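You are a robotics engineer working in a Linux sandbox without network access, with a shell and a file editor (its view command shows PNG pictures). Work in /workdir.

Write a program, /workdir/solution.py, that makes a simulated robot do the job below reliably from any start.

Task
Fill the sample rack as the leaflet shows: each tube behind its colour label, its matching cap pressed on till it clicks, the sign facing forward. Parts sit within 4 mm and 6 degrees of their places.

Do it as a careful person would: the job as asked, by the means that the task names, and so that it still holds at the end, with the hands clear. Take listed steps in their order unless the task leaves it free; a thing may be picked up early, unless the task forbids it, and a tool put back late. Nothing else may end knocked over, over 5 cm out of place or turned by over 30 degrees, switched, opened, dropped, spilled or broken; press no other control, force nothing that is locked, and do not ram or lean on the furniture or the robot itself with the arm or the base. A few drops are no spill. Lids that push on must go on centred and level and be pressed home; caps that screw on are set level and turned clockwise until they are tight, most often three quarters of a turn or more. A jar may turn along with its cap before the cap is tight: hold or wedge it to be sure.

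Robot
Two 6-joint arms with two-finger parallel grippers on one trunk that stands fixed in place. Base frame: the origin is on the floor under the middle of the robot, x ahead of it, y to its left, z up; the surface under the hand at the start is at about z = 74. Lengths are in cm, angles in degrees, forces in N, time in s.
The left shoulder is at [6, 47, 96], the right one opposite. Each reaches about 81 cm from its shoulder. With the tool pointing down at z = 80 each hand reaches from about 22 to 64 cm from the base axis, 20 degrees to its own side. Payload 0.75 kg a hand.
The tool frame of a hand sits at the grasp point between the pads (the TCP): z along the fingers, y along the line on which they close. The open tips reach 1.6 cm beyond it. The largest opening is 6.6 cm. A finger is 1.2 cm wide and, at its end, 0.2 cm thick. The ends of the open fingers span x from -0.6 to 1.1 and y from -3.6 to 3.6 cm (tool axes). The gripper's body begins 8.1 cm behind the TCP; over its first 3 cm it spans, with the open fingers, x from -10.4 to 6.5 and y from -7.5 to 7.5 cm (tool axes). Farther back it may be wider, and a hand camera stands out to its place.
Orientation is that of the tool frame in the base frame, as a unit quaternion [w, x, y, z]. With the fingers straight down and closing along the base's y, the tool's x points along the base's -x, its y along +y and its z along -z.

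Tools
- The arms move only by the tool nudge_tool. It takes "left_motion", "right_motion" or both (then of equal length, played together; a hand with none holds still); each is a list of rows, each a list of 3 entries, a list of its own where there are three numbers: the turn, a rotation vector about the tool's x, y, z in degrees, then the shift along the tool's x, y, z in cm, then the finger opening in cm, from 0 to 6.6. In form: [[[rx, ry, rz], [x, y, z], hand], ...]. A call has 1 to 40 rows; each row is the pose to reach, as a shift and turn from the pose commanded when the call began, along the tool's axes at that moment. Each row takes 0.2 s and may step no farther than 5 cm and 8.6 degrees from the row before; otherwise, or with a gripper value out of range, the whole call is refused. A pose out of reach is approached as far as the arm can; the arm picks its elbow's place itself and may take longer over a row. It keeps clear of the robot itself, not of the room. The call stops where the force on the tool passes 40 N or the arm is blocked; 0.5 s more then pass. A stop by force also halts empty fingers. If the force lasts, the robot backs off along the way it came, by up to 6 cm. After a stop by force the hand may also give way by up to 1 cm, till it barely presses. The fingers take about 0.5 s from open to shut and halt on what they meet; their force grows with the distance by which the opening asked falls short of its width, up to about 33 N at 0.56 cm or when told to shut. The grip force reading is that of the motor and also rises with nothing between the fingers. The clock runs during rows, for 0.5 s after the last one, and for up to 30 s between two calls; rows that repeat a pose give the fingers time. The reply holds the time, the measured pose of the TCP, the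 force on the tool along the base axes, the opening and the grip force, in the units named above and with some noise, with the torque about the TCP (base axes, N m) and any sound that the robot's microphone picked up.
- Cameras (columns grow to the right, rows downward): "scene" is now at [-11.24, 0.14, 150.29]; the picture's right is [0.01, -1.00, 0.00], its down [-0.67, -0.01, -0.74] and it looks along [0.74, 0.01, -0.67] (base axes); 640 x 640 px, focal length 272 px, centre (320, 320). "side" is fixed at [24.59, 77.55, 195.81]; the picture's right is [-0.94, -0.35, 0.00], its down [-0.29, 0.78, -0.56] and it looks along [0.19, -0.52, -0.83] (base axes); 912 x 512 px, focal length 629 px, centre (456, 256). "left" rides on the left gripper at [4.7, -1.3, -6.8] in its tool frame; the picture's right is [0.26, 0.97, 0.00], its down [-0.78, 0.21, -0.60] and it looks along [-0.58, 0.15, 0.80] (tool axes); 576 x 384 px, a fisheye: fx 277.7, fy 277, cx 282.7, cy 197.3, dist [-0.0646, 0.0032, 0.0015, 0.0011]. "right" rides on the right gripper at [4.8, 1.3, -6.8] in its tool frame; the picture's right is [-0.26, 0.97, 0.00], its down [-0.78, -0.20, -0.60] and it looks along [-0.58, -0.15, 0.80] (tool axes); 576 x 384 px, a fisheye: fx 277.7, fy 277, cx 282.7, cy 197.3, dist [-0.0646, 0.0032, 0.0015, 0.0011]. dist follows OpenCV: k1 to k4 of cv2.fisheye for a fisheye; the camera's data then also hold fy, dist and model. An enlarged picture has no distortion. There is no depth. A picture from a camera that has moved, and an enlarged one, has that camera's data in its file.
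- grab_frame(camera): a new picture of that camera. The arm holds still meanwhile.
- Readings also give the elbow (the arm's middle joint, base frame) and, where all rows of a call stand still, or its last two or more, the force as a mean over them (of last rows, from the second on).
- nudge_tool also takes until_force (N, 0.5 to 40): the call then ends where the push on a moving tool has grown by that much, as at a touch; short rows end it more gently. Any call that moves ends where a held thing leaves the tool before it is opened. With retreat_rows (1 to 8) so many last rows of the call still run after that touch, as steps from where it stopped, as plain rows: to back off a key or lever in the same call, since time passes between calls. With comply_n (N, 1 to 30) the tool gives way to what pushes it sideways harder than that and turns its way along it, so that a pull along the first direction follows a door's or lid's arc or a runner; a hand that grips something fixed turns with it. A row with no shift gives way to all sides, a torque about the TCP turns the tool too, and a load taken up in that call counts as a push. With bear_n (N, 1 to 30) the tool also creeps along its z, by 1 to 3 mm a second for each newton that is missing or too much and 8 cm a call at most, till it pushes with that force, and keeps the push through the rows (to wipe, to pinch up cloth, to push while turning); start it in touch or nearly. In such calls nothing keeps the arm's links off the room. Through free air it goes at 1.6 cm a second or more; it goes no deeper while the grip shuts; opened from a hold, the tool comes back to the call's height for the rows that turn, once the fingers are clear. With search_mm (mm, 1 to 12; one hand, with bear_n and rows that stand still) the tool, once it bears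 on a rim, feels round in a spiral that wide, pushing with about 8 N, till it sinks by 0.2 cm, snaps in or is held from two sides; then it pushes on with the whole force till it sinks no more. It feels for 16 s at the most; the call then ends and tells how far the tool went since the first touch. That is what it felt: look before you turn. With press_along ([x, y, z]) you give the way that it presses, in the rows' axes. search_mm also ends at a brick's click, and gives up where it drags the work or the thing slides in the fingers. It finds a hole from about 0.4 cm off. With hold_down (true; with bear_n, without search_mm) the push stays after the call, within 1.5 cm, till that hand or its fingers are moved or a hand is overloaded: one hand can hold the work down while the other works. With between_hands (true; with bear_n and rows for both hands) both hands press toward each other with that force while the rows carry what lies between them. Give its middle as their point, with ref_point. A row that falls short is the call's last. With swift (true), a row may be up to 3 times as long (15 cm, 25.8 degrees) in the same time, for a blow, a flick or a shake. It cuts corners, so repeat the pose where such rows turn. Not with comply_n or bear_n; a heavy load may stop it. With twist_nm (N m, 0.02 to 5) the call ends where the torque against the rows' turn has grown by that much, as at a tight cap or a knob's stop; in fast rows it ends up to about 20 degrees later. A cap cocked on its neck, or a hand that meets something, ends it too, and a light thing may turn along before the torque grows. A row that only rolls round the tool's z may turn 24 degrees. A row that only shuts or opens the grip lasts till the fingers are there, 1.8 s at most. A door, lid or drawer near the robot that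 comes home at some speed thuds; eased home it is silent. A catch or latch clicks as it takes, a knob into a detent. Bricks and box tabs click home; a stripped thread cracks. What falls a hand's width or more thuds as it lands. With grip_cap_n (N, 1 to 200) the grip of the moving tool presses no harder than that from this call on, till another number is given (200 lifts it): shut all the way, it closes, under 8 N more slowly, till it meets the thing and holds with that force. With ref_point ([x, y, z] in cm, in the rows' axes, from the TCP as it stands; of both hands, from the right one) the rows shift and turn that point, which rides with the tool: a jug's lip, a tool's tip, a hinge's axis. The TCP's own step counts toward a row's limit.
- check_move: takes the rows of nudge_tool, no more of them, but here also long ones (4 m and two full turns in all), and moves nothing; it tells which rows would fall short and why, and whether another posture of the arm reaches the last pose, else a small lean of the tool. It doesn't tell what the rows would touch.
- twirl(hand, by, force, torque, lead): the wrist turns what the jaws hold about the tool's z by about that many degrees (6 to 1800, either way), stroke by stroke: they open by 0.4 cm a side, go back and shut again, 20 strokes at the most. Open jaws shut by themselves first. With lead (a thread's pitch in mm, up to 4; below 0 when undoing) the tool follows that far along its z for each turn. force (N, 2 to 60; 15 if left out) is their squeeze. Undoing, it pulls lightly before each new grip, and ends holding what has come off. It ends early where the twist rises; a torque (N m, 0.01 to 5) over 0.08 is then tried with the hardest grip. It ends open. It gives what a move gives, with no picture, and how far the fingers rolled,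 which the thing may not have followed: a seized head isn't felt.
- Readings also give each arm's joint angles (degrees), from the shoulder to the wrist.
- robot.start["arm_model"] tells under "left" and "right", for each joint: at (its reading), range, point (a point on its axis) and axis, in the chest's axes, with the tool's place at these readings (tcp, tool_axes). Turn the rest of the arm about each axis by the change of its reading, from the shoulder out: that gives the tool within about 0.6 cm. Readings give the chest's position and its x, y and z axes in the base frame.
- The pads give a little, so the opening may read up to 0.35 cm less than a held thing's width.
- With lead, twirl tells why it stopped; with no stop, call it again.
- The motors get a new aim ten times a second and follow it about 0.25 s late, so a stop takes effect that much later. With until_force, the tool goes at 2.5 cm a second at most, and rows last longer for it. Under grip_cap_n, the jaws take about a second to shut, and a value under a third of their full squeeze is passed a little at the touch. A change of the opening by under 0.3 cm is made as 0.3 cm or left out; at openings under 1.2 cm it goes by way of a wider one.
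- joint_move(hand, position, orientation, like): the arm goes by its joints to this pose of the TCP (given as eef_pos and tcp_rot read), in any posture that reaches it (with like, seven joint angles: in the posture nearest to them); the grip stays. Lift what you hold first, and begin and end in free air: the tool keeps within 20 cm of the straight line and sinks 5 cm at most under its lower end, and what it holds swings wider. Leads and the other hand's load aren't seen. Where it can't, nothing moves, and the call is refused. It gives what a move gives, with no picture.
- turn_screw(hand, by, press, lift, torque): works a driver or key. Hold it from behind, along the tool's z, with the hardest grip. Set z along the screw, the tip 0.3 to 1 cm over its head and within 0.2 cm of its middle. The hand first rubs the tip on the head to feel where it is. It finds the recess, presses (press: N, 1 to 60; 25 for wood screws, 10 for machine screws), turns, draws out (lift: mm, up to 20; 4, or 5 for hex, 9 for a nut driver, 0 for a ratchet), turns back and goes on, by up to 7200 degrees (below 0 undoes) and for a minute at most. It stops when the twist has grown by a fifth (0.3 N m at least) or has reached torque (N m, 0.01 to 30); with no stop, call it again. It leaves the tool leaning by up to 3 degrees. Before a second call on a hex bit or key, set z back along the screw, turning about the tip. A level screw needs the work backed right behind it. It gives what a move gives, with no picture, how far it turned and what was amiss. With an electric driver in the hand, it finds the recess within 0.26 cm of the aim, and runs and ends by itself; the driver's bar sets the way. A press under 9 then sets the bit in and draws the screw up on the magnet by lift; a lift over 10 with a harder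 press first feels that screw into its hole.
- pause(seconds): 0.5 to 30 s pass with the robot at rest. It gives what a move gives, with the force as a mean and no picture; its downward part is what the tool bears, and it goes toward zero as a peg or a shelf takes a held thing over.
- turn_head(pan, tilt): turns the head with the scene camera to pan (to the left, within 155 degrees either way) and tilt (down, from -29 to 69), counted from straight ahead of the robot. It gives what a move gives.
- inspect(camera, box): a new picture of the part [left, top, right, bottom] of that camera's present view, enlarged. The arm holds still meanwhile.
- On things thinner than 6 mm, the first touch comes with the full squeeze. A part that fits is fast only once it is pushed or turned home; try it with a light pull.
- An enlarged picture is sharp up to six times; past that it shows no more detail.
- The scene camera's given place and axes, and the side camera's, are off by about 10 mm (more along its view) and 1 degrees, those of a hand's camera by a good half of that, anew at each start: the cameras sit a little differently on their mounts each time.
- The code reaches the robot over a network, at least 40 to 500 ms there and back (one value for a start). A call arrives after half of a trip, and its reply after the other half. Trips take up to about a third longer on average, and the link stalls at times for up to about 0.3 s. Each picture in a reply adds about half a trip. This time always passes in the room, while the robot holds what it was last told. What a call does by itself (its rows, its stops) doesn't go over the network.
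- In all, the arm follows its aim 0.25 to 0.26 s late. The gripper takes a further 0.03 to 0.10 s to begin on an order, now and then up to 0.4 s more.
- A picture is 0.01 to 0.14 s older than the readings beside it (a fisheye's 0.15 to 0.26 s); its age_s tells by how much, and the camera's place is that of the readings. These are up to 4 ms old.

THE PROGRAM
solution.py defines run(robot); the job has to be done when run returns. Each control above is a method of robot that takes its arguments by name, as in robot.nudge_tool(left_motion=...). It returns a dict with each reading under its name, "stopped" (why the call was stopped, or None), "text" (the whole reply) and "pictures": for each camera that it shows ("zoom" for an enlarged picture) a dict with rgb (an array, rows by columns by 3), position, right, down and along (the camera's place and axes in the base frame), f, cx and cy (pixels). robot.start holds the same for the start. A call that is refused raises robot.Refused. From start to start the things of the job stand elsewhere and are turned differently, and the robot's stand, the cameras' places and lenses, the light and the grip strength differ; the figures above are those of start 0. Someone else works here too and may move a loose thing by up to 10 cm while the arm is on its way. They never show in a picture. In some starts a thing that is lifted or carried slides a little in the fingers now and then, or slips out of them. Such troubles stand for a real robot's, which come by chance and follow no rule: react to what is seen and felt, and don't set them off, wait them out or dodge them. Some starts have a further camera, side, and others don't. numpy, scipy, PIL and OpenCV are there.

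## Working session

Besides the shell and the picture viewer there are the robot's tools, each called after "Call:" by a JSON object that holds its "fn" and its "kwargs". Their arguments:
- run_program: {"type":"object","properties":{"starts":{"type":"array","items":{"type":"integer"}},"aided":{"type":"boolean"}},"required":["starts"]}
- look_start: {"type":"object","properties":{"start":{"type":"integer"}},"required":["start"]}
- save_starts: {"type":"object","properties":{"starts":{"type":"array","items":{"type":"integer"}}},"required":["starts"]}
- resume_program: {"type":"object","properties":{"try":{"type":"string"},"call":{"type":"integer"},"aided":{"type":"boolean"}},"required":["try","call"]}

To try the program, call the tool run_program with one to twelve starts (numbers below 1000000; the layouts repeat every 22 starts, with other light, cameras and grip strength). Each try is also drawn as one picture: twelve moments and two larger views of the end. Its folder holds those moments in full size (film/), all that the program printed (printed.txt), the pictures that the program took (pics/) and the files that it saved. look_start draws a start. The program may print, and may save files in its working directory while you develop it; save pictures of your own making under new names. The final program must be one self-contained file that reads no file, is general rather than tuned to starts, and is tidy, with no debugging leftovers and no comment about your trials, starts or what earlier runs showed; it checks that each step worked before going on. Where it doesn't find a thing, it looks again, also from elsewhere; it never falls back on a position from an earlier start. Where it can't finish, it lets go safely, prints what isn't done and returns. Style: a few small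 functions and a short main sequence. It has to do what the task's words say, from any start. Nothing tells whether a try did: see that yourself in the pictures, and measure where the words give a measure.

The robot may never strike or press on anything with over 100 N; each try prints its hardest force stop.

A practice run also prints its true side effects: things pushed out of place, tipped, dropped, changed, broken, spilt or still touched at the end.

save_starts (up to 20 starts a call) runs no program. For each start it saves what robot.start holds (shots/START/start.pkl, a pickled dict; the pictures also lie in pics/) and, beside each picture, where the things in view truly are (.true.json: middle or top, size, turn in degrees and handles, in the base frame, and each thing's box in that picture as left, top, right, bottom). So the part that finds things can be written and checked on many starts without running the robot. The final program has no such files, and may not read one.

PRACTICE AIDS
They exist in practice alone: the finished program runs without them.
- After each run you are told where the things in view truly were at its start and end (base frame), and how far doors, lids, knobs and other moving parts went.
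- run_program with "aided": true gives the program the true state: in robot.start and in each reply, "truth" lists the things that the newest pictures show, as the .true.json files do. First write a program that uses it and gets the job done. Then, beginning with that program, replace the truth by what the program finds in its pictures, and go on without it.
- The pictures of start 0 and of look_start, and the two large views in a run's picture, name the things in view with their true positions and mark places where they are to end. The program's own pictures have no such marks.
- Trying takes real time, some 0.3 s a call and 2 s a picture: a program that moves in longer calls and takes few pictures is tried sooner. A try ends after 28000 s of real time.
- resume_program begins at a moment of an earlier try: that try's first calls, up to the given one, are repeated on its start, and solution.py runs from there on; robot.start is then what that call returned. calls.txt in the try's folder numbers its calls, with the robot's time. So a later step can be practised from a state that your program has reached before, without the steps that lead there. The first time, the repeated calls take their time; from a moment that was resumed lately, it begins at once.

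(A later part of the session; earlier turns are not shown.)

View /workdir/v/m.png

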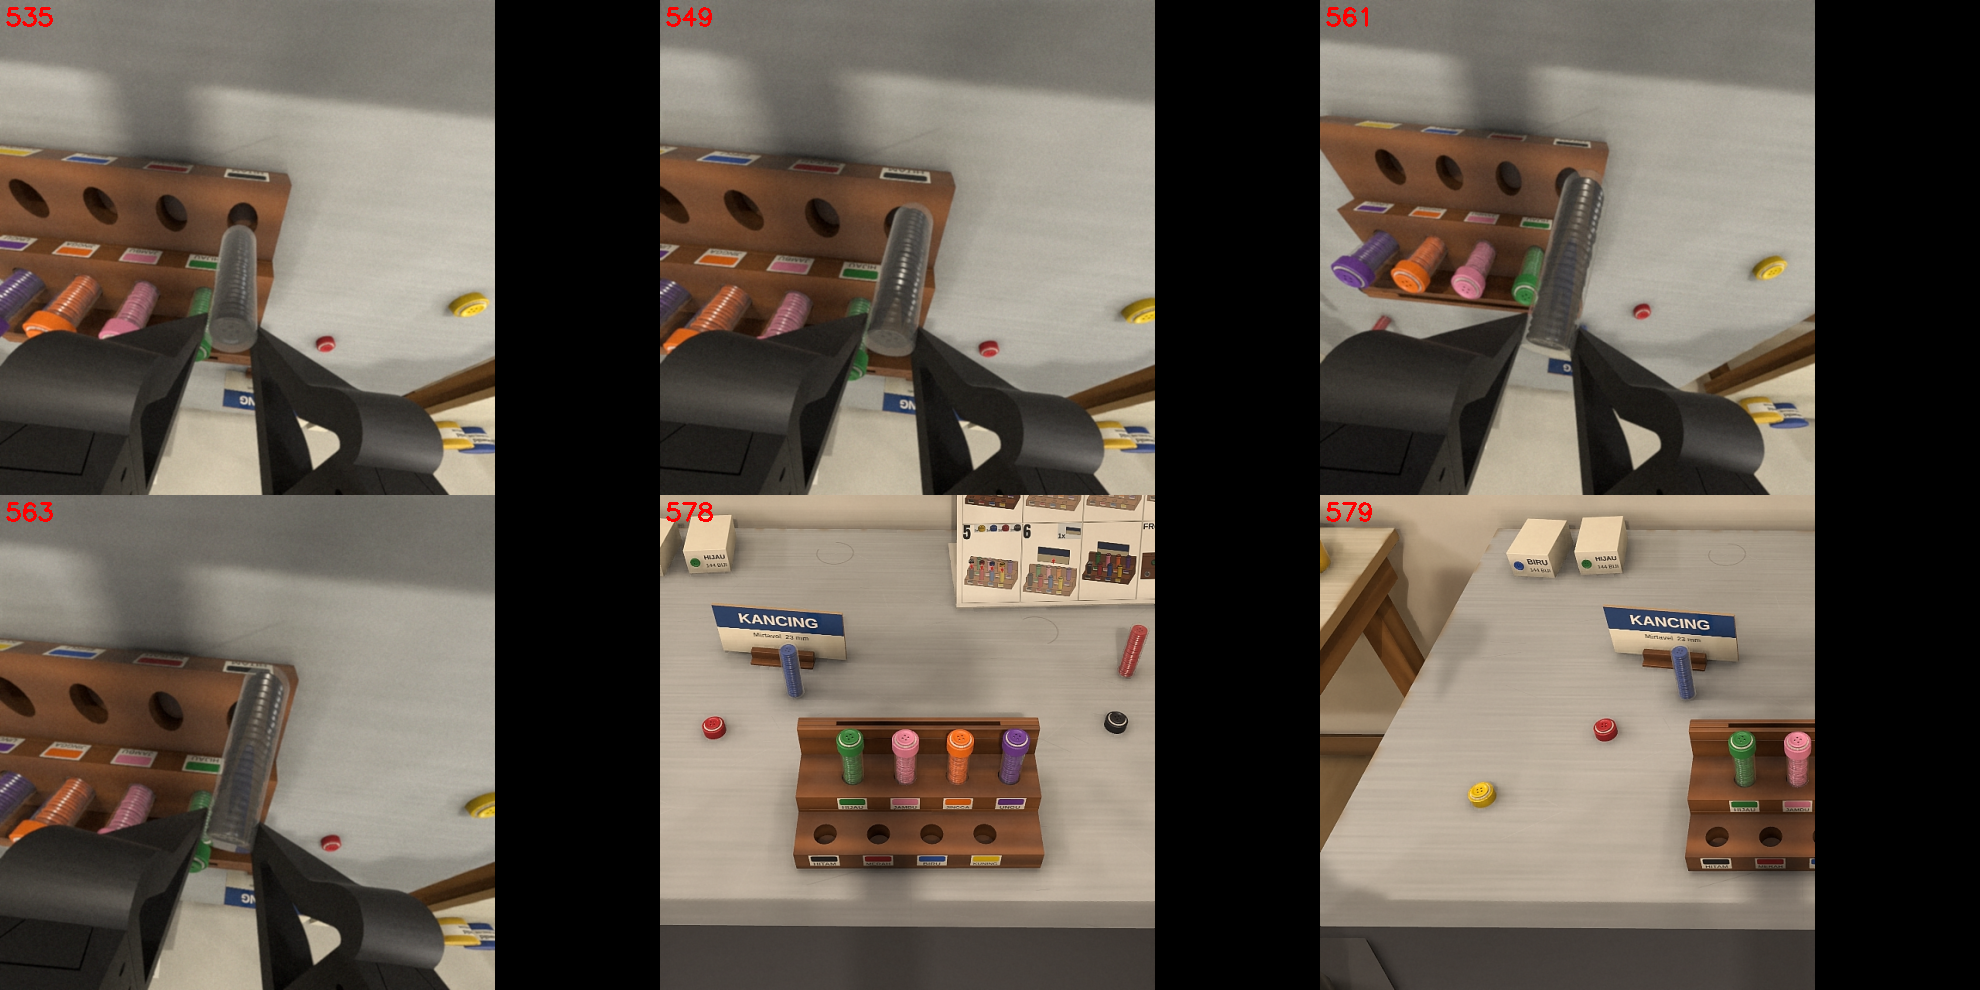

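```bash
cd /workdir && cat src/b_arm.py src/c_things.py
```

```text
# ---------------------------------------------------------------- arms

UPPER_ARM, FOREARM, HAND, ELBOW_BEND, LONGEST = 30.58, 30.0, 19.97, 11.22, 60.0
JOINT_LOW = np.array([-170, -98, 20, -165, 5, -168])
JOINT_HIGH = np.array([170, 68.5, 165, 165, 120, 168])
JOINT_PLAY = np.array([[-0.1, -0.6, -0.7, -0.1, -0.3, -0.1], [0.1, 0.55, -0.1, 0.1, 0.1, 0.1]])
SHOULDER_LOAD = np.outer([-0.044, -0.016], [0, 1, 0, 0, 0, 0])
JOINT_STIFFNESS = np.radians([200, 200, 200, 120, 120, 120])  # N m per degree


class Mishap(Exception):
    """A step went wrong."""


class Arm:
    """One arm. Poses are true ones: the joint readings plus the calibrated offsets."""

    def __init__(self, robot, side):
        self.robot, self.side = robot, side
        self.sign = 1 if side == "left" else -1
        self.shoulder = np.array([6, 47.0 * self.sign, 96])
        self.offset = np.zeros(6)
        self.play, self.snapped, self.adrift = JOINT_PLAY.copy(), False, True
        self.read(robot.start)
        self.aim, self.opening = self.joints.copy(), 6.6

    def forward(self, q):
        base = turn(Z, -self.sign * q[0])
        fore = base @ turn(Y, q[1] + q[2])
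        tool = fore @ turn(Z, -self.sign * q[3]) @ turn(Y, q[4]) @ turn(Z, -self.sign * q[5])
        elbow = self.shoulder + UPPER_ARM * (base @ turn(Y, q[1] + ELBOW_BEND))[:, 2]
        return frame(tool, elbow + FOREARM * fore[:, 2] + HAND * tool[:, 2])

    def solve(self, pose):
        """Joint angles for a pose, with the elbow up and the wrist bent down."""
        wrist = pose[:3, 3] - HAND * pose[:3, 2] - self.shoulder
        span, azimuth = norm(wrist), bearing(wrist)
        cosines = [(UPPER_ARM ** 2 + span ** 2 - FOREARM ** 2) / (2 * UPPER_ARM * span),
                   (span ** 2 - UPPER_ARM ** 2 - FOREARM ** 2) / (2 * UPPER_ARM * FOREARM)]
        lift, bend = np.degrees(np.arccos(np.clip(cosines, -1, 1)))
        upper = angle(wrist, Z) - lift
        rest = (turn(Z, azimuth) @ turn(Y, upper + bend)).T @ pose[:3, :3]
        return np.array([-self.sign * azimuth, upper - ELBOW_BEND, bend + ELBOW_BEND,
                         -self.sign * bearing(rest[:, 2]), angle(rest[:, 2], Z),
                         -self.sign * bearing(rest[2] * [-1, 1, 0])])

    def margin(self, pose):
        """Degrees between the joints at a pose and their limits; negative where out of reach."""
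        q = self.solve(pose)
        return min((q - JOINT_LOW).min(), (JOINT_HIGH - q).min())

    def drawn_in(self, pose):
        """A pose shifted toward the shoulder as far as needed to be in reach."""
        wrist = pose[:3, 3] - HAND * pose[:3, 2] - self.shoulder
        excess = norm(wrist[:2]) - np.sqrt(max(LONGEST ** 2 - wrist[2] ** 2, 0))
        return shift(-max(excess, 0) * unit(wrist * (X + Y))) @ pose

    def read(self, reply):
        self.joints = np.delete(reply[self.side + "_joint angles"], 2)
        self.width = reply[self.side + "_gripper_width"]
        self.snapped |= "snap" in reply["text"]
        self.reply = reply

    @property
    def pose(self):
        return self.forward(self.joints + self.offset)

    def slack(self, q):
        """How far the command lies from each joint as it creeps down (row 0) or up (row 1)."""
        reach = UPPER_ARM * np.sin(np.radians(q[1] + ELBOW_BEND)) + FOREARM * np.sin(np.radians(q[1] + q[2]))
        return self.play + reach * SHOULDER_LOAD

    def lead(self, path):
        """Joint commands along a path of true angles, and the way each joint turns last."""
        aims, last, way = [], self.joints, np.zeros(6)
        for q in np.array(path) - self.offset:
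            way = np.where(abs(q - last) > 0.08, np.sign(q - last), way)
            ahead = np.choose(way > 0, self.slack(q))
            aims += [np.where(way == 0, self.aim, angles + ahead) for angles in ([q] if aims else [last, q])]
            last = np.where(abs(q - last) > 0.08, q, last)
        return aims, way

    def follow(self, path, free=True):
        """Follows a path of true joint angles; in free air it also learns the joints' play."""
        aims, way = self.lead(path)
        self.send(aims + aims[-1:])
        if free and self.reply["stopped"]:
            raise Mishap(f"the {self.side} arm {self.reply['stopped']}")
        surplus = self.aim - self.joints - self.slack(self.joints)
        self.adrift |= free and abs(surplus).max() > 2
        if free and not self.adrift:
            self.play += 0.5 * np.clip(surplus, -1, 1) * [way < 0, way > 0]
            self.play = np.clip(self.play, JOINT_PLAY - 0.7, JOINT_PLAY + 0.7)
            self.play += np.maximum(self.play[0] - self.play[1], 0) * [way > 0, way < 0] * [[-1], [1]]
        return self.reply

    def rows(self, aims):
        origin = inverse(self.forward(self.aim))
        steps = [untwist(origin @ self.forward(q)) for q in aims]
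        return [[step[:3].tolist(), step[3:].tolist(), float(self.opening)] for step in steps]

    def send(self, aims, **options):
        """Plays joint commands, cut into rows and calls of allowed length."""
        fine = []
        for start, end in zip([self.aim] + list(aims), aims):
            for count in itertools.count(1):
                piece = np.linspace(start, end, count + 1)
                poses = [self.forward(q) for q in piece]
                steps = np.array([untwist(inverse(a) @ b) for a, b in zip(poses, poses[1:])])
                if norm(steps[:, :3]).max() < 7.5 and norm(steps[:, 3:]).max() < 4.5:
                    break
            fine += list(piece[1:])
        for first in range(0, len(fine), 40):
            part = fine[first:first + 40]
            self.read(self.robot.nudge_tool(**{self.side + "_motion": self.rows(part)}, **options))
            self.aim = part[-1]
            if self.reply["stopped"]:
                self.aim, self.adrift = self.joints + self.slack(self.joints).mean(0), True
                break
        return self.reply

    def line(self, goal, step=3.0):
        start = self.pose
        change = untwist(inverse(start) @ goal)
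        count = int(max(norm(change[:3]) / 2, norm(change[3:])) / step) + 1
        return [self.solve(between(start, goal, (i + 1) / count)) for i in range(count)]

    def move(self, goal, step=3.0, free=True):
        return self.follow(self.line(goal, step), free)

    def travel(self, goal):
        return self.follow([self.solve(goal)])

    def anchor(self):
        """Makes the commanded pose known again by commanding the present one outright."""
        self.aim = self.joints + self.slack(self.joints).mean(0)
        pose = self.forward(self.aim)
        x, y, z, w = Rotation.from_matrix(pose[:3, :3]).as_quat()
        self.read(self.robot.joint_move(hand=self.side, position=pose[:3, 3].tolist(),
                                        orientation=[w, x, y, z], like=np.insert(self.aim, 2, 0).tolist()))
        self.adrift = False

    def settle(self, goal, point=(0, 0, 0), within=0.12, tries=5):
        """Brings a point that rides with the tool to where it lies at the goal pose."""
        for _ in range(tries):
            miss = apply(goal, point) - apply(self.pose, point)
            if norm(miss * [1, 1, 0.4]) < within and angle(goal[:3, 2], self.pose[:3, 2]) < 0.8:
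                return True
            self.move(goal)
        return False

    def softness(self):
        """How much farther than at short reach the command must lie beyond a touch to press as hard."""
        return max(norm((self.pose[:3, 3] - self.shoulder)[:2]) / 42, 1) ** 2

    def push(self, goal, force=0):
        """Against a load: adds to the command what the tool lacks of a goal, and a force straight down."""
        drops = [(self.forward(self.joints) - self.forward(self.joints + step))[2, 3] for step in np.eye(6)]
        torques = force * np.degrees(drops) / 100
        aim = self.aim + self.solve(goal) - self.offset - self.joints + torques / JOINT_STIFFNESS
        return self.send([(self.aim + aim) / 2, aim, aim])

    def relax(self):
        return self.send([self.joints + self.slack(self.joints).mean(0)] * 2)

    def grip(self, opening, **options):
        self.opening = opening
        return self.send([self.aim] * 3, **options)


# ---------------------------------------------------------------- the things and their outlines

TABLE = 74.0
COLOURS = ["green", "pink", "orange", "purple", "black", "red", "blue", "yellow"]
ORANGE, BLACK = COLOURS.index("orange"), COLOURS.index("black")
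WOOD, DARK, LIGHT, BARE, VIVID_ORANGE, GREY, DIM, BLUISH = len(COLOURS) + np.arange(8)

# The rack's frame: x to the right, y to the back, z up from the table. Back row first.
RACK_PROFILE = np.array([(0, -7.3, 0), (0, -7.3, 3.6), (0, -1.3, 3.6), (0, -1.3, 6.8),
                         (0, 5.4, 6.8), (0, 5.4, 11.8), (0, 7.3, 11.8), (0, 7.3, 0)])
RACK_BLOCKS = np.array([[(-15, y, 0), (15, 7.3, z)] for _, y, z in RACK_PROFILE[1:6:2]])
HOLE_SPACING, HOLE_RADIUS = 6.5, 1.39
HOLES = np.array([first + i * HOLE_SPACING * X for first in ((-8.125, 1.9, 6.8), (-11.375, -4.5, 3.6))
                  for i in range(4)])
LABELS = np.array([(x, -1.3, 5.4) if z > 5 else (x, -7.3, 2.2) for x, _, z in HOLES])
FINGER_CORNERS = np.array([(-0.08, 0, 1.5), (-1.68, 0.45, -3), (0.89, 0.19, 1.51), (1.52, 1.49, -1.5)])
SHAPES = {"tube": [(0.15, 9.0, 1.15)], "cap": [(0, 1.35, 1.6), (1.35, 1.9, 1.15)]}
SEAT_HEIGHTS, SEAT_DEPTHS = {"tube": -2.6, "cap": 5.8}, {"tube": 2.6, "cap": 1.1}
SLOT, SLOT_HALF, SLOT_DEPTH = np.array([0, 6.35, 11.8]), np.array([10.15, 0.35, 0]), 1.8


def edge(start, end, inward, layer, count=None):
    """Rows of a point, its edge's direction, the way inward, and the picture layer that is high there."""
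    start, end = np.array(start, float), np.array(end, float)
    count = count or int(norm(end - start) / 0.6) + 1
    points = start + np.outer((np.arange(count) + 0.5) / count, end - start)
    return np.c_[points, np.tile(np.r_[unit(end - start), unit(np.array(inward)), layer], (count, 1))]


def arc(centre, radius, layer, first=0, last=360, count=28):
    angles = np.radians(first + (np.arange(count) + 0.5) / count * (last - first))
    outward = np.c_[np.cos(angles), np.sin(angles), 0 * angles]
    return np.c_[centre + radius * outward, np.cross(Z, outward), -outward, np.full(count, layer)]


def rectangle(centre, across, up, layer):
    return np.vstack([edge(centre + a - b, centre + a + b, -a, layer)
                      for a, b in ((across, up), (-across, up), (up, across), (-up, across))])


def crosses(blocks, starts, ends):
    """Which straight lines pass through any of these boxes."""
    limits = (blocks[:, :, None] + [[[0.03]], [[-0.03]]] - starts) / (ends - starts + 1e-9)
    return (limits.min(1).max(2).clip(0) < limits.max(1).min(2).clip(None, 1)).any(0)


def rack_outline(eye):
    faces, rims, marks = [-Y, Z, -Y, Z, -Y, Z, Y], [], []
    for i, (start, end) in enumerate(zip(RACK_PROFILE, RACK_PROFILE[1:])):
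        sides = [(start + 15 * side, end + 15 * side, side) for side in (X, -X)]
        for a, b, other in sides + [(end - 15 * X, end + 15 * X, faces[(i + 1) % 7])] * (i in (0, 2, 4, 5)):
            if (eye - a) @ faces[i] * ((eye - a) @ other) < 0:
                rims.append(edge(a, b, -faces[i] - other, WOOD))
    rims = np.vstack(rims)
    outside = rims[:, :3] - 0.15 * rims[:, 6:9]
    rims = rims[~crosses(RACK_BLOCKS, outside, 2 * outside - eye)]
    for hole, label in zip(HOLES, LABELS):
        marks += [arc(hole, HOLE_RADIUS, DARK)] * int(angle(eye - hole, Z) < 78)
        marks += [rectangle(label, 1.83 * X, 1.2 * Z, LIGHT)] * int(angle(eye - label, -Y) < 78)
    edges = np.vstack([rims, rectangle(SLOT, SLOT_HALF * X, SLOT_HALF * Y, DARK)] + marks)
    return edges[~crosses(RACK_BLOCKS, edges[:, :3], eye)]


def finger_outline(opening):
    low, inner_root, high, outer_root = FINGER_CORNERS + opening / 2 * Y
    edges = np.vstack([edge(low, inner_root, X + Y, DIM, 24), edge(high, outer_root, -X - Y, DIM, 20),
                       edge(low + X, low, Y - Z, DIM, 4)])
    return np.vstack([edges, edges * [1, -1, 1, 1, -1, 1, 1, -1, 1, 1]])


def sign_outline(eye):
    """The blue band along the top of the printed face."""
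    return rectangle(np.array([0, -0.25, 7.42]), 10 * X, 2.08 * Z, BLUISH)


def lattice(block, step):
    """Points that fill a box."""
    axes = [np.linspace(low, high, int(np.ceil((high - low) / step)) + 1) for low, high in np.transpose(block)]
    return np.stack(np.meshgrid(*axes), -1).reshape(-1, 3)


class Thing:
    """Boxes in a frame that sits in the middle of the thing's underside, each grown sideways by a radius."""

    def __init__(self, name, blocks, radius=0.0):
        self.name, self.blocks, self.radius = name, np.array(blocks, float), radius
        self.pose, self.done, self.doubts = None, False, []

    def hull(self, step=99):
        grown = self.blocks + np.outer([-1, 1], X + Y) * self.radius
        return np.vstack([lattice(block, step) for block in grown])

    def distance(self, points):
        local = apply(inverse(self.pose), points)
        outside = np.maximum(self.blocks[:, None, 0] - local, local - self.blocks[:, None, 1])
        return np.maximum(norm(outside[..., :2].clip(0)) - self.radius, outside[..., 2]).min(0)

    def doubt(self, why):
        """Notes that it may not be in its place after all; gives the mishap to raise."""
        self.doubts.append(self.pose)
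        return Mishap(f"the {self.name} {why}")


class Part(Thing):
    """A tube or a cap; its seat is where it belongs in the rack's frame."""

    def __init__(self, colour, kind):
        self.layer, self.kind, self.seat = COLOURS.index(colour), kind, None
        radius, self.height = (1.35, 9.5) if kind == "tube" else (1.6, 1.9)
        super().__init__(f"{colour} {kind}", [[(0, 0, 0), (0, 0, self.height)]], radius)

    def outline(self, eye, instead={}):
        """The silhouette of its coloured cylinders; `instead` names layers that show some colours better."""
        pieces, layer = [], instead.get(self.layer, self.layer)
        for low, high, radius in SHAPES[self.kind]:
            pieces += [arc(z * Z, radius, layer) for z in (low, high)]
            aside = np.degrees(np.arccos(min(radius / (norm(eye[:2]) + 1e-6), 1)))
            for outward in (turn(Z, bearing(eye) + way * aside) @ X for way in (-1, 1)):
                pieces.append(edge(radius * outward + low * Z, radius * outward + high * Z, -outward, layer))
        edges = np.vstack(pieces)
        rays = edges[:, :3] - eye
        nearest, free = -rays[:, :2] @ eye[:2] / (norm(rays[:, :2]) ** 2 + 1e-9), True
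        for low, high, radius in SHAPES[self.kind]:
            shares = np.sort((np.array([[low], [high]]) - eye[2]) / (rays[:, 2] + 1e-9), 0)
            free &= norm(eye[:2] + np.clip(nearest, *shares)[:, None] * rays[:, :2]) > radius - 0.005
        return edges[free]
```

```bash
cd /workdir && cat src/d_view.py src/e_cameras.py && cat dev/tr.py && cat mk.sh final.sh rep.sh
```

```text
# ---------------------------------------------------------------- pictures

TABLE_GRID = np.array([(x, y, TABLE) for x in np.arange(24, 72, 1.5) for y in np.arange(-48, 49, 1.5)])
# For each colour: its hue, how far that varies, its full saturation, and how far glare shifts the hue.
HUES = [(120, 25, 0.3, 0), (-24, 14, 0.33, -25), (19, 8, 0.6, 28), (-86, 18, 0.28, 10),
        (0, 1, 1, 0), (0, 6.5, 0.5, 0), (-134, 14, 0.42, -25), (50, 10, 0.6, 0)]
CLIPPED = 248
CONTRASTS = np.array([[0.2, -0.4, -1], [-0.5, -0.35, -0.15], [0, 0.4, 0.6]])


def ramp(values, low, high):
    return np.clip((values - low) / (high - low), 0, 1)


def picture_layers(rgb, glare):
    """For a picture balanced on the table: the share of each of the COLOURS, then the layers from WOOD to BLUISH."""
    hue, saturation, value = cv2.split(cv2.cvtColor(rgb, cv2.COLOR_RGB2HSV))
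    layers = [ramp(abs(wrap(hue - middle - glare * drift / 2)) - glare * abs(drift) / 2, 1.4 * width, width)
              * ramp(saturation, 0, full * (1 - 0.7 * glare)) for middle, width, full, drift in HUES]
    layers[ORANGE] *= ramp(hue - 8 * value - 30 * glare, 20, 16)
    layers[BLACK], grey = (ramp(value, light, light - 0.55) * ramp(saturation, 0.26, 0.16) for light in (0.75, 0.85))
    contrasts = np.float32(rgb @ CONTRASTS.T) / (blur(rgb.mean(2), 3)[..., None] + 0.06)
    bare = ramp(value, 0.55, 0.7) * ramp(saturation, 0.13, 0.08)
    vivid = layers[ORANGE] * ramp(saturation * value, 0.15, 0.7)
    bluish = ramp(abs(wrap(hue + 125)), 63, 45) * ramp(saturation, 0, 0.3)
    return [*layers, *cv2.split(contrasts), bare, vivid, grey, ramp(value, 0.75, 0.35), bluish]


def camera_pose(picture):
    axes = np.array([picture["right"], picture["down"], picture["along"]]).T
    return frame(Rotation.from_matrix(axes).as_matrix(), picture["position"])


def blur(image, sigma):
    return cv2.GaussianBlur(image, (0, 0), sigma)


def sample(image, pixels):
    flat = np.float32(pixels).reshape(-1, 2)
    padded = np.resize(flat, (len(flat) // 512 + 1, 512, 2))
    values = cv2.remap(image, padded, None, cv2.INTER_LINEAR, borderMode=cv2.BORDER_REPLICATE)
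    return values.reshape(-1, *image.shape[2:])[:len(flat)].reshape(pixels.shape[:-1] + image.shape[2:])


class View:
    """An enlarged picture, its camera's true pose, and the hand that stands in it, if any."""

    def __init__(self, picture, pose, white=None, hand=None, opening=0):
        self.pose, self.hand, self.opening = pose, hand, opening
        self.focal, self.centre = picture["f"], np.array([picture["cx"], picture["cy"]]) - 0.5
        self.size = np.array(picture["rgb"].shape[1::-1])
        rgb = blur(np.float32(picture["rgb"]), 0.7)
        self.white = self.table_colour(rgb) if white is None else white
        self.dazzled, self.rgb = self.white.max() > CLIPPED, np.minimum(rgb / self.white, 255 / self.white.max())
        self.layers = picture_layers(self.rgb, self.dazzled * ramp(rgb.max(2), 215, CLIPPED))

    def table_colour(self, rgb):
        """Where the table is overexposed, its tint is taken from the cooler half of the pixels that are not."""
        colours = sample(rgb, self.pixels(TABLE_GRID[self.sees(TABLE_GRID)]))
        ranked = colours[np.argsort(colours.min(1))]
        white = np.median(ranked[int(0.5 * len(ranked)):int(0.85 * len(ranked))], 0)
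        if white.max() < CLIPPED:
            return white
        sound = rgb[(rgb.max(2) < 240) & (rgb.min(2) > 25)]
        cool = sound[np.argsort(sound[:, 0] / sound[:, 2])[:len(sound) // 2]]
        return 280 * np.median(cool / cool.mean(1, keepdims=True), 0)

    @property
    def eye(self):
        return self.pose[:3, 3]

    def pixels(self, points):
        local = apply(inverse(self.pose), points)
        return local[..., :2] / np.maximum(local[..., 2:], 1e-3) * self.focal + self.centre

    def sees(self, points, border=2):
        """Which points lie in the picture and not behind a finger."""
        pixels = self.pixels(points)
        seen = ((pixels > border) & (pixels < self.size - 1 - border)).all(-1)
        if self.hand is not None:
            eye = apply(inverse(self.hand), self.eye)
            ray = apply(inverse(self.hand), points) - eye
            for x, tip in ((1.3, 1.0), (0.9, 1.9), (0.45, 1.85), (0, 1.8), (-0.4, 1.8), (-0.9, -0.5), (-1.7, -2.5)):
                share = (x - eye[0]) / np.minimum(ray[..., 0], -1e-6)
                y, z = eye[1] + share * ray[..., 1], eye[2] + share * ray[..., 2]
                seen &= (share > 1) | (z > tip) | (abs(y) < self.opening / 2 - 0.15)
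        return seen

    def trace(self, outline, pose, border):
        """The visible edges of an outline at a pose, with their pixels and inward normals."""
        edges = outline(apply(inverse(pose), self.eye))
        edges = edges[self.sees(apply(pose, edges[:, :3]), border)]
        pixels, ahead, inside = (self.pixels(apply(pose, edges[:, :3] + 0.01 * step))
                                 for step in (0, edges[:, 3:6], edges[:, 6:9]))
        normals = unit(ahead - pixels)[:, ::-1] * [-1, 1]
        return edges, pixels, normals * np.sign((normals * (inside - pixels)).sum(1))[:, None]

    def profiles(self, edges, pixels, normals, steps):
        """Each edge's layer along its normal."""
        spots = pixels[:, None] + steps[:, None] * normals[:, None]
        values = np.zeros(spots.shape[:2])
        for layer in set(edges[:, 9]):
            rows, image = edges[:, 9] == layer, self.layers[int(layer)]
            values[rows] = np.mean([sample(image, spots[rows] + aside * normals[rows, None, ::-1] * [-1, 1])
                                    for aside in (-1, 0, 1)], 0)
        return values

    def match(self, outline, pose, pivot, reach, grain):
        """For each edge point: how many grains off the picture's edge lies, how clear it is, how a twist moves it."""
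        edges, pixels, normals = self.trace(outline, pose, grain * (reach + 2))
        steps = np.arange(-reach - 1.5, reach + 1.6, 0.5)
        values = self.profiles(edges, pixels, grain * normals, steps)
        rise, steps = values[:, 4:] - values[:, :-4], steps[2:-2]
        best = np.argmax(np.minimum(rise, 0.6 + 0.2 * rise) * (1 - 0.3 * (steps / reach) ** 2), 1)
        best = best.clip(1, len(steps) - 2)
        before, peak, after = (rise[np.arange(len(rise)), best + i] for i in (-1, 0, 1))
        offsets = steps[best] + np.clip((before - after) / np.minimum(before - 2 * peak + after, -1e-6), -1, 1) / 4
        points = apply(inverse(pivot) @ pose, edges[:, :3])
        slopes = [((self.pixels(apply(pivot @ twist(1e-3 * way), points)) - pixels) * normals).sum(1) * 1e3
                  for way in np.eye(6)]
        return np.c_[offsets, np.clip(peak / 0.3 - 0.3, 0, 1), np.transpose(slopes) / grain]


def fit(views, outline, guess, spread, pivot=np.eye(4), reaches=(10, 6, 4, 3, 2, 2), grain=1):
    """Moves a pose till its outline lies on the pictures' edges; `spread` is how far it may twist about `pivot`.

    Gives the pose, the share of the outline that was found, and the twist's information matrix.
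    """
    prior, total = np.diag(1 / (np.array(spread, float) + 1e-4) ** 2), np.zeros(6)
    for reach in reaches:
        place = guess @ pivot @ twist(total)
        found = np.vstack([view.match(outline, place @ inverse(pivot), place, reach, grain) for view in views])
        offsets, clear, slopes, step = found[:, 0], found[:, 1], found[:, 2:], np.zeros(6)
        for width in np.maximum(reach / np.arange(2, 7), 0.5):
            weights = clear / (1 + ((offsets - slopes @ step) / width) ** 2) ** 2
            information = slopes.T @ (slopes * weights[:, None])
            step = np.linalg.solve(information + prior, slopes.T @ (weights * offsets) - prior @ total)
        total = untwist(twist(total) @ twist(step))
    support = np.sum((clear > 0.3) & (abs(offsets - slopes @ step) < reach / 2)) / max(len(found), 20)
    return guess @ pivot @ twist(total) @ inverse(pivot), support, information


def align(view, outline, guess, pivot, ranges, sigma):
    """Among a grid of twists about `pivot`, the best score of an outline on the picture's edges, and its pose."""
    edges, _, normals = view.trace(outline, guess, -20)
    twists = np.stack(np.meshgrid(*ranges), -1).reshape(-1, 6).astype(float)
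    rotations, scores = Rotation.from_rotvec(twists[:, :3], degrees=True).as_matrix(), np.zeros(len(twists))
    for layer in set(edges[:, 9]):
        rows, image = edges[:, 9] == layer, blur(view.layers[int(layer)], sigma)
        for some in np.array_split(np.arange(len(twists)), len(twists) // 500 + 1):
            points = apply(inverse(pivot), edges[rows, :3]) @ rotations[some].transpose(0, 2, 1)
            pixels = view.pixels(apply(guess @ pivot, points + twists[some, None, 3:]))
            inner, outer = (sample(image, pixels + way * normals[rows]) for way in (sigma, -sigma))
            scores[some] += np.clip(inner - outer, -0.15, 0.4).sum(1)
    return scores.max(), guess @ pivot @ twist(twists[scores.argmax()]) @ inverse(pivot)


def span(limit, step):
    return step * np.arange(-round(limit / step), round(limit / step) + 1)


# ---------------------------------------------------------------- cameras and their calibration

WIDE, FINGERS = [90, 0, 490, 240], [90, 40, 490, 380]
HAND_BLOCKS = [[(-10.4, -7.5, -11), (6.5, 7.5, -8.1)], [(-4.5, -4.5, -24), (4.5, 4.5, -13)]]
OFFSET_SPREAD = np.array([1.5, 0.3, 0.3, 3, 2, 2.5])
SIGHTING_NOISE, STRAY = np.array([0.1, 0.1, 0.1, 0.05, 0.05, 0.05]), 15


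def swivel(view, rack, degrees):
    """The rack's pose, turned about the camera by up to some degrees to where the view shows it."""
    turns = span(degrees, degrees / 13)
    return align(view, rack_outline, rack, inverse(rack) @ view.pose, [turns, turns, 2 * turns[9:18], 0, 0, 0], 1.5)[1]


class Hand(Arm):
    """An arm with its camera."""

    def __init__(self, robot, side):
        super().__init__(robot, side)
        self.mount = self.nominal_mount = inverse(self.pose) @ camera_pose(robot.start["pictures"][side])
        self.white, self.sightings, self.mishaps = None, [], 0
        self.load, self.hold, self.first_hold = None, None, None
        camera = self.mount[:3, 3] + np.outer([-1.7, 1.7], X + Y + Z)
        self.body = np.vstack([lattice(block, 2.2) for block in HAND_BLOCKS + [camera]])

    def points(self, opening):
        """The hand's bulk in the tool frame."""
        depths = np.arange(0, 9.1, 0.75)
        finger = np.array([(x, opening / 2 + y, 1.5 - s) for s in depths for y in (0, 0.2 + 0.44 * s)
                           for x in np.linspace(-0.08 - 0.36 * s, 0.89 + 0.21 * s, 3)])
        return np.vstack([self.body, finger, finger * [1, -1, 1]])

    def whim(self):
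        """A chance cost that grows with the mishaps of the present step, so that its poses vary."""
        return self.mishaps ** 2 / 4 * np.random.rand()

    def look(self, box=WIDE):
        picture = self.robot.inspect(camera=self.side, box=box)["pictures"]["zoom"]
        self.joints = self.solve(camera_pose(picture) @ inverse(self.nominal_mount))
        view = View(picture, self.pose @ self.mount, self.white, self.pose, self.width)
        self.white = view.white
        return view

    def find_mount(self):
        """Finds the camera's true place on the hand from the outline of the fingers."""
        for y, tilt in ((33, -20), (22, -12), (42, -5)):
            self.travel(frame(leaning(0, tilt), [30, self.sign * y, 100]))
            view = self.look(FINGERS)
            view.hand, edges = None, finger_outline(self.width)
            ranges = [0, 0, 0, span(2.1, 0.15), span(2.1, 0.15), span(3.6, 0.2)]
            guess = align(view, lambda eye: edges, self.pose, self.mount, ranges, 3)[1]
            tool, support, _ = fit([view], lambda eye: edges, guess, np.ones(6))
            if support > 0.9:
                self.mount = inverse(tool) @ view.pose
                return
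        raise Mishap(f"the {self.side} camera does not show the fingers clearly")

    def viewpoints(self, target, count):
        """Poses above the table that look at a target from postures as unlike as possible."""
        poses = []
        for x, y, z, aside in itertools.product((26, 34, 42, 50), (0, 12, 24, 36), (95, 104), (-25, 0, 25)):
            place = np.array([x, self.sign * y, z])
            sight = target - place
            pose = frame(leaning(bearing(sight), min(angle(sight, -Z) - 12, 42)) @ turn(Z, aside), place)
            if self.margin(pose) > 5 and 20 < norm(sight) < 42 and abs(self.solve(pose)[3:]).max() < 100:
                poses.append(pose)
        joints, chosen = np.array([self.solve(pose) for pose in poses]), [0]
        while len(chosen) < count:
            chosen.append(norm((joints[:, None] - joints[chosen]) / joints.std(0)).min(1).argmax())
        return [poses[i] for i in sorted(chosen, key=lambda i: joints[i, 0])]

    def sight(self, rack, station):
        """Notes the rack's pose in the camera beside the joint readings; one hole aside, it looks much alike."""
        def fitted(guess):
            return fit([view], rack_outline, guess, [5, 5, 5, 3, 3, 3], reaches=(12, 8, 5, 3, 2, 2))

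        view = self.look()
        first = fitted(swivel(view, rack, 9))
        beside = [fitted(first[0] @ shift(way * HOLE_SPACING * X)) for way in (-1, 1)]
        pose, support, information = max(first, *beside, key=lambda found: found[1])
        if support > 0.62:
            scatter = np.linalg.cholesky(np.linalg.inv(information) + np.diag(SIGHTING_NOISE ** 2))
            self.sightings.append((station, self.joints, inverse(view.pose) @ pose, np.linalg.inv(scatter)))


def calibrate(hands, stations):
    """Sets the joint offsets that make the sightings agree, dropping stray ones; gives the rack at each station."""
    def racks(x):
        return [rack @ twist(np.r_[0, 0, change, 0]) for rack, change in zip(stations, x[12:].reshape(-1, 3))]

    def errors(x):
        poses, offsets = racks(x), x[:12].reshape(2, 6)
        return np.concatenate([(offsets / OFFSET_SPREAD).ravel(), x[12:] / 10] + [
            weight @ untwist(inverse(hand.forward(joints + offset) @ hand.mount @ seen) @ poses[station])
            for hand, offset in zip(hands, offsets) for station, joints, seen, weight in hand.sightings])

    best = least_squares(errors, np.zeros(12 + 3 * len(stations)), loss="soft_l1", ftol=1e-5).x
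    misses = norm(errors(best)[len(best):].reshape(-1, 6))
    trace('misses', np.sort(misses)[-3:])
    if misses.max(initial=0) > STRAY:
        hand, index = [(hand, index) for hand in hands for index in range(len(hand.sightings))][misses.argmax()]
        del hand.sightings[index]
        return calibrate(hands, stations)
    hands[0].offset, hands[1].offset = best[:12].reshape(2, 6)
    return racks(best)


class Head:
    """The scene camera."""

    def __init__(self, robot):
        self.robot, self.correction, self.white = robot, np.eye(4), None
        robot.turn_head(pan=0, tilt=48)
        self.whole = robot.grab_frame(camera="scene")["pictures"]["scene"]

    def look(self, target, radius):
        local = apply(inverse(self.correction @ camera_pose(self.whole)), target)
        middle = local[:2] / local[2] * self.whole["f"] + [self.whole["cx"], self.whole["cy"]]
        half = radius / local[2] * self.whole["f"]
        box = np.clip(np.r_[middle - half, middle + half], 0, len(self.whole["rgb"])).astype(int).tolist()
        picture = self.robot.inspect(camera="scene", box=box)["pictures"]["zoom"]
        view = View(picture, self.correction @ camera_pose(picture), self.white)
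        self.white = view.white
        return view

    def adjust(self, view, seen, rack):
        """Corrects the camera's pose from a view that shows the rack near `seen`, while it truly stands at `rack`."""
        seen = swivel(view, seen, 2.6)
        seen = fit([view], rack_outline, seen, [1, 1, 1, 1, 1, 1.5], inverse(seen) @ view.pose)[0]
        self.correction = rack @ inverse(seen) @ self.correction
ROBOT=None
def print(*a): say('!!',f'#{ROBOT.n}',*a); builtins.print(*a) if 'Not' in str(a[0]) else None
def tname(p):
    if p.name=='sign': return 'header sign'
    c,k=p.name.split(); return f'{c} button tube' if k=='tube' else f'{c} tube cap'
def tpose(t): return frame(turn(Z,t['yaw']),[*t['centre'][:2],t['foot_top_z'][0]])
def f2(v): return '['+' '.join(f'{x:.2f}' for x in np.ravel(v))+']'
def true_rel(hand,seat):
    """the held part's true foot relative to the true hole, in the seat's axes"""
    T=ROBOT.truth; t=T.get(tname(hand.load))
    if not t: return ''
    H=apply(tpose(T['sample rack']),hand.load.seat)
    c=np.array(t['centre']); foot=c-(hand.pose@hand.hold)[:3,2]*hand.load.height/2
    return 'true '+f2(seat[:3,:3].T@(foot-H))+f" tilt {t.get('tilt')}"
def trace(tag,*a):
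    R=ROBOT; head=f'#{R.n} {tag}'; T=R.truth
    if tag=='step':
        global BENCH; BENCH=a[0]
        LOG[-1]['state']=dump(a[0]); save()
        say(f'#{R.n} ==',a[1].__name__,*[x.name for x in a[2] if hasattr(x,'name')],'play',*[f2((h.play-JOINT_PLAY)[:,1:3]) for h in a[0].hands])
    elif tag=='track':
        if a[0]<.8: say(head,f2(a[0]))
    elif tag=='shown':
        if a[1]<-.2: say(head,a[0].name,f2(a[1]))
    elif tag=='near':
        if a[0]>20: say(head,a[0],f2(a[1]))
    elif tag=='trouble':
        if not isinstance(a[0],Mishap): say('!! Error',traceback.format_exc())
    elif tag=='seated':
        p,pose,s,seat=a; LOG[-1]['note']=('seated',p.name,pose); t=T.get(tname(p)); say(head,p.name,f2((pose-seat)[:3,3]),f'sup {s:.2f}',t and (t['centre'],t.get('tilt')))
    elif tag=='sign':
        pose,s=a; LOG[-1]['note']=('sign',pose); t=T.get('header sign',{}); say(head,f2(apply(pose,4.75*Z)),f'yaw {bearing(pose[:3,0]):.1f} lean {angle(pose[:3,2],Z):.1f} sup {s:.2f}',t.get('centre'),t.get('yaw'),t.get('tilt'))
    elif tag in('tip','stood','regrip'):
        h,goal=a; t=T.get('header sign',{}); say(head,f2(h.pose[:3,3]-goal[:3,3]) if tag=='tip' else f2((h.pose@h.hold)[:3,3]-goal[:3,3]),h.reply[h.side+'_ft_force'],'w',h.width,t.get('centre'),t.get('yaw'),t.get('tilt'),(h.reply['stopped'] or '')[:70],extra(h.reply)[:60])
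    elif tag=='signhold':
        h=a[0]; G=inverse(h.hold); say(head,f2(G[:3,3]),f'lean {angle(G[:3,2],-Z):.1f}')
    elif tag in('hover','in') and a[0].load.name=='sign':
        h,seat=a; seat=seat@shift([10*h.sign,.25,0]); P=inverse(seat)@h.pose@h.hold; t=T.get('header sign',{}); k=T.get('sample rack',{})
        say(head,f2(untwist(P)),'true',f2(apply(inverse(tpose(k)),t['centre'])-SLOT-2.95*Z) if t and k else '',t.get('tilt'),t.get('yaw'),k.get('centre'),k.get('yaw'),h.reply[h.side+'_ft_force'],(h.reply['stopped'] or '')[:70],extra(h.reply)[:60])
    elif tag=='survey':
        b=a[0]; K=tpose(T['sample rack']) if 'sample rack' in T else b.rack.pose; bad=[]
        for p in b.tubes+b.caps:
            t=T.get(tname(p))
            if t and (norm(p.pose[:2,3]-t['centre'][:2])>2 or (t.get('tilt') or 0)>5): bad.append(f"{p.name} {f2(p.pose[:3,3])} true {t['centre']} tilt {t.get('tilt')}")
        say(head,len(b.views),'rack',f2(b.rack.pose[:2,3]),f'{bearing(b.rack.pose[:3,0]):.1f}','true',f2(K[:2,3]),f'{bearing(K[:3,0]):.0f}',*bad)
    elif tag=='locate':
        p,pose,s=a; t=T.get(tname(p)); LOG[-1]['note']=('locate',p.name,pose)
        say(head,p.name,f2(pose[:2,3]),'moved',f2(pose[:2,3]-p.pose[:2,3]),f'sup {s:.2f}','vs true '+f2(pose[:2,3]-t['centre'][:2]) if t else '')
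    elif tag=='hold':
        h,pose,s=a[:3]; LOG[-1]['note']=('hold',h.load.name,h.hold,pose); t=T.get(tname(h.load)); P=h.pose@h.hold; k=shift(GRIPS[h.load.kind][0]*Z); d=untwist(inverse(h.pose@h.first_hold@k)@pose@k)
        say(head,h.side[0],h.load.name,f'tilt {angle(h.hold[:3,2],-Z):.0f} w {h.width}','fit',f2(d[[1,3,5]]),f'sup {s:.2f} gain {a[3]:.1f}','true-mine '+f2(P[:3,:3].T@(t['centre']-apply(P,h.load.height/2*Z)))+f" tilt {t.get('tilt')} vs {angle(P[:3,2],Z):.0f}" if t else '')
    elif tag=='rack': LOG[-1]['note']=('rack',a[0]); say(head,f2(a[0][:3,3]),f'yaw {bearing(a[0][:3,0]):.1f} lean {angle(a[0][:3,2],Z):.1f} sup {a[1]:.2f}')
    elif tag in('hover','in','press'):
        h,seat=a; seat=frame(seat[:3,:3],[*seat[:2,3],apply(BENCH.rack.pose,h.load.seat)[2]]); P=inverse(seat)@h.pose@h.hold
        say(head,f2(P[:3,3]),f'lean {angle(P[:3,2],Z):.0f}',true_rel(h,seat),h.reply[h.side+'_ft_force'],(h.reply['stopped'] or '')[:70],extra(h.reply)[:60])
    elif tag=='pin':
        h,goal=a; t=T.get('sample rack',{}); say(head,h.side[0],f'tilt {angle(goal[:3,2],-Z):.0f}',f2(h.pose[:3,3]-goal[:3,3]),h.reply[h.side+'_ft_force'],t.get('centre'),t.get('yaw'),t.get('tilt'),(h.reply['stopped'] or '')[:70])
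    else: say(head,*[f2(x) if isinstance(x,np.ndarray) else x for x in a])
def dump(b):
    cp=lambda o,*no:pickle.loads(pickle.dumps({k:v for k,v in vars(o).items() if k not in no}))
    return dict(hands=[{**cp(h,'robot','load','reply','body'),'load':h.load and h.load.name} for h in b.hands],head={**cp(b.head,'robot','whole'),'whole':{**b.head.whole,'rgb':[0]*640}},
        things=[cp(t) for t in [b.rack,b.sign,b.foot,*b.tubes,*b.caps]],rest=cp(b,'hands','head','rack','sign','foot','tubes','caps','views','robot'))
def restore(robot,S):
    b=Bench.__new__(Bench); vars(b).update(S['rest']); b.views=[]; b.robot=robot
    def mk(c,d):
        o=c.__new__(c); vars(o).update(d); return o
    th=[mk(Part if 'kind' in d else Thing,{'doubts':[],**d}) for d in S['things']]; b.rack,b.sign,b.foot=th[:3]; b.tubes,b.caps=th[3:11],th[11:]
    b.head=mk(Head,{**S['head'],'robot':robot}); b.hands=[mk(Hand,{**d,'robot':robot}) for d in S['hands']]
    for h in b.hands:
        h.load=next((t for t in th if t.name==h.load),None); h.body=np.vstack([lattice(k,2.2) for k in HAND_BLOCKS+[h.nominal_mount[:3,3]+np.outer([-1.7,1.7],X+Y+Z)]])
        h.reply={'stopped':None,'text':''}; h.adrift=True; h.mishaps=0; h.first_hold=getattr(h,'first_hold',None)
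    return b
STATE=None
def resumed(robot):
    b=restore(robot,STATE)
    if b.tubes[0].seat is None: insist(b,set_up_rack)
    print('Not done' if not fill_rack(b) else 'The rack is filled.')
_run=run
def run(robot):
    global ROBOT
    ROBOT=Spy(robot)
    try: (resumed if STATE else _run)(ROBOT)
    except Exception: say(traceback.format_exc()); builtins.print('CRASH')
    save()
_run2=run
def run(robot):
    import resource
    _run2(robot); open('mem.txt','w').write(f'{resource.getrusage(0).ru_maxrss/1e3:.0f} MB {time.process_time():.0f} s\n')
#!/bin/sh
cd /workdir; cat src/*.py dev/dbg.py "$@" > solution.py; python -m py_compile solution.py
#!/bin/sh
cd /workdir; cat src/*.py | grep -v '^\s*trace(' > solution.py; python -m py_compile solution.py; cp solution.py final_last.py
awk 'length>120{c++} END{print NR" lines, "c+0" over 120"}' solution.py
#!/bin/sh
# short report of a batch
for d in /workdir/runs/$1_start*; do echo "== $(basename $d) in: $(grep -c ' in ' $d/out.txt) last: $(tail -1 $d/out.txt | cut -c1-60)"; grep '^!!\|Error' $d/out.txt | cut -c1-110 | head -${2:-8}; done
```

```bash
cd /workdir && cat src/h_plan.py dev/replay.py && ls dev
```

```text
# ---------------------------------------------------------------- choosing how to take things

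GRIPS = {"tube": (7.5, (0.2, 0, 0.3)), "cap": (1.0, (0.3, 0, 1.1))}
OPEN, RELEASE, TIGHT = 5.4, 4.4, 100
TILTS = {22: 0, 30: 0.3, 14: 0.4, 38: 0.8, 46: 1.5, 4: 1.5}


def strain(hand, poses, opening, things):
    """What speaks against working at these poses: joint limits, a twisted wrist, little room; after mishaps, chance."""
    margin = min(hand.margin(pose) for pose in poses)
    if margin < 1.5:
        return np.inf
    points = np.vstack([apply(pose, hand.points(opening)) for pose in poses])
    room = min([thing.distance(points).min() for thing in things] + [9])
    if room < 0.2 or points[:, 2].min() < TABLE + 0.1:
        return np.inf
    twisted, tight = norm(hand.solve(poses[0])[[3, 5]] / [60, 90]), margin < 4 or room < 0.8
    return twisted ** 2 + (max(28 - margin, 0) / 12) ** 2 + max(2.4 - room, 0) ** 2 + TIGHT * tight + hand.whim()


def best_turn(hand, place, hold, opening, things):
    """The least strain with which a part that is held so can stand at a place, and the tool's pose for it."""
    poses = [place @ frame(turn(Z, spin)) @ inverse(hold) for spin in range(0, 360, 10)]
    strains = [strain(hand, [pose, shift(6 * Z) @ pose], opening, things) for pose in poses]
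    return min(strains), poses[np.argmin(strains)]


def hold_for(part, tilt):
    """A part's pose in the tool frame when the fingers take it at this tilt to its axis."""
    height, point = GRIPS[part.kind]
    return shift(point) @ inverse(frame(leaning(0, tilt), height * Z))


def choose_grasp(bench, part, places, things):
    """The hand, the tool's pose and the hold with which to take a part to that hand's place, or None."""
    best, choice = TIGHT, None
    for (tilt, cost), (hand, place) in itertools.product(TILTS.items(), zip(bench.hands, places)):
        if cost < best:
            hold = hold_for(part, tilt)
            taking, grasp = best_turn(hand, part.pose, hold, OPEN, things)
            if cost + taking < best:
                total = cost + taking + best_turn(hand, place, hold, RELEASE, things)[0]
                if total < best:
                    best, choice = total, (hand, grasp, hold)
    return choice


def free_places(bench, hand, part):
    """Bare places on the hand's side of the table, the farthest from everything else first."""
    spots = SPOTS[(abs(SPOTS[:, 0] - 42) < 13) & (abs(hand.sign * SPOTS[:, 1] - 37) < 15)]
    spots = spots[norm((spots - hand.shoulder)[:, :2]) > 29]
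    room = np.min([thing.distance(spots + Z) for thing in bench.things(part)], 0)
    for point in bench.keep_free:
        room = np.minimum(room, norm((spots - point)[:, :2]) - 1)
    bare = np.max([sample(blur(view.layers[BARE], 8), view.pixels(spots)) * view.sees(spots)
                   for view in bench.views], 0)
    merit = np.minimum(room, 12) + 10 * bare - 0.05 * norm(spots - [38, 30 * hand.sign, TABLE])
    return [shift(spot) for spot in spots[np.argsort(-merit)[:300:25]]]
exec(open('dev/off.py').read())
def pictures(d):
    out=[]
    for f in sorted(glob.glob(d+'/pics/*.png'),key=lambda f:int(f.split('/')[-1].split('_')[0])):
        j=json.load(open(f[:-4]+'.json')); j['file']=f; j['n']=int(f.split('/')[-1].split('_')[0]); j['name']=f.split('_')[-1][:-4]; out.append(j)
    return out
def rgb(j): return {**j,'rgb':cv2.imread(j['file'])[...,::-1]}
dbg.py
e1.py
e10.py
e11.py
e12.py
e2.py
e3.py
e4.py
e5.py
e6.py
e7.py
e8.py
e9.py
e_cap.py
e_fr.py
e_fr2.py
exlib.py
hot.py
kin.py
layouts.py
off.py
replay.py
short.py
sub.py
tr.py
vis0.py
x_ins.py
x_step.py
```

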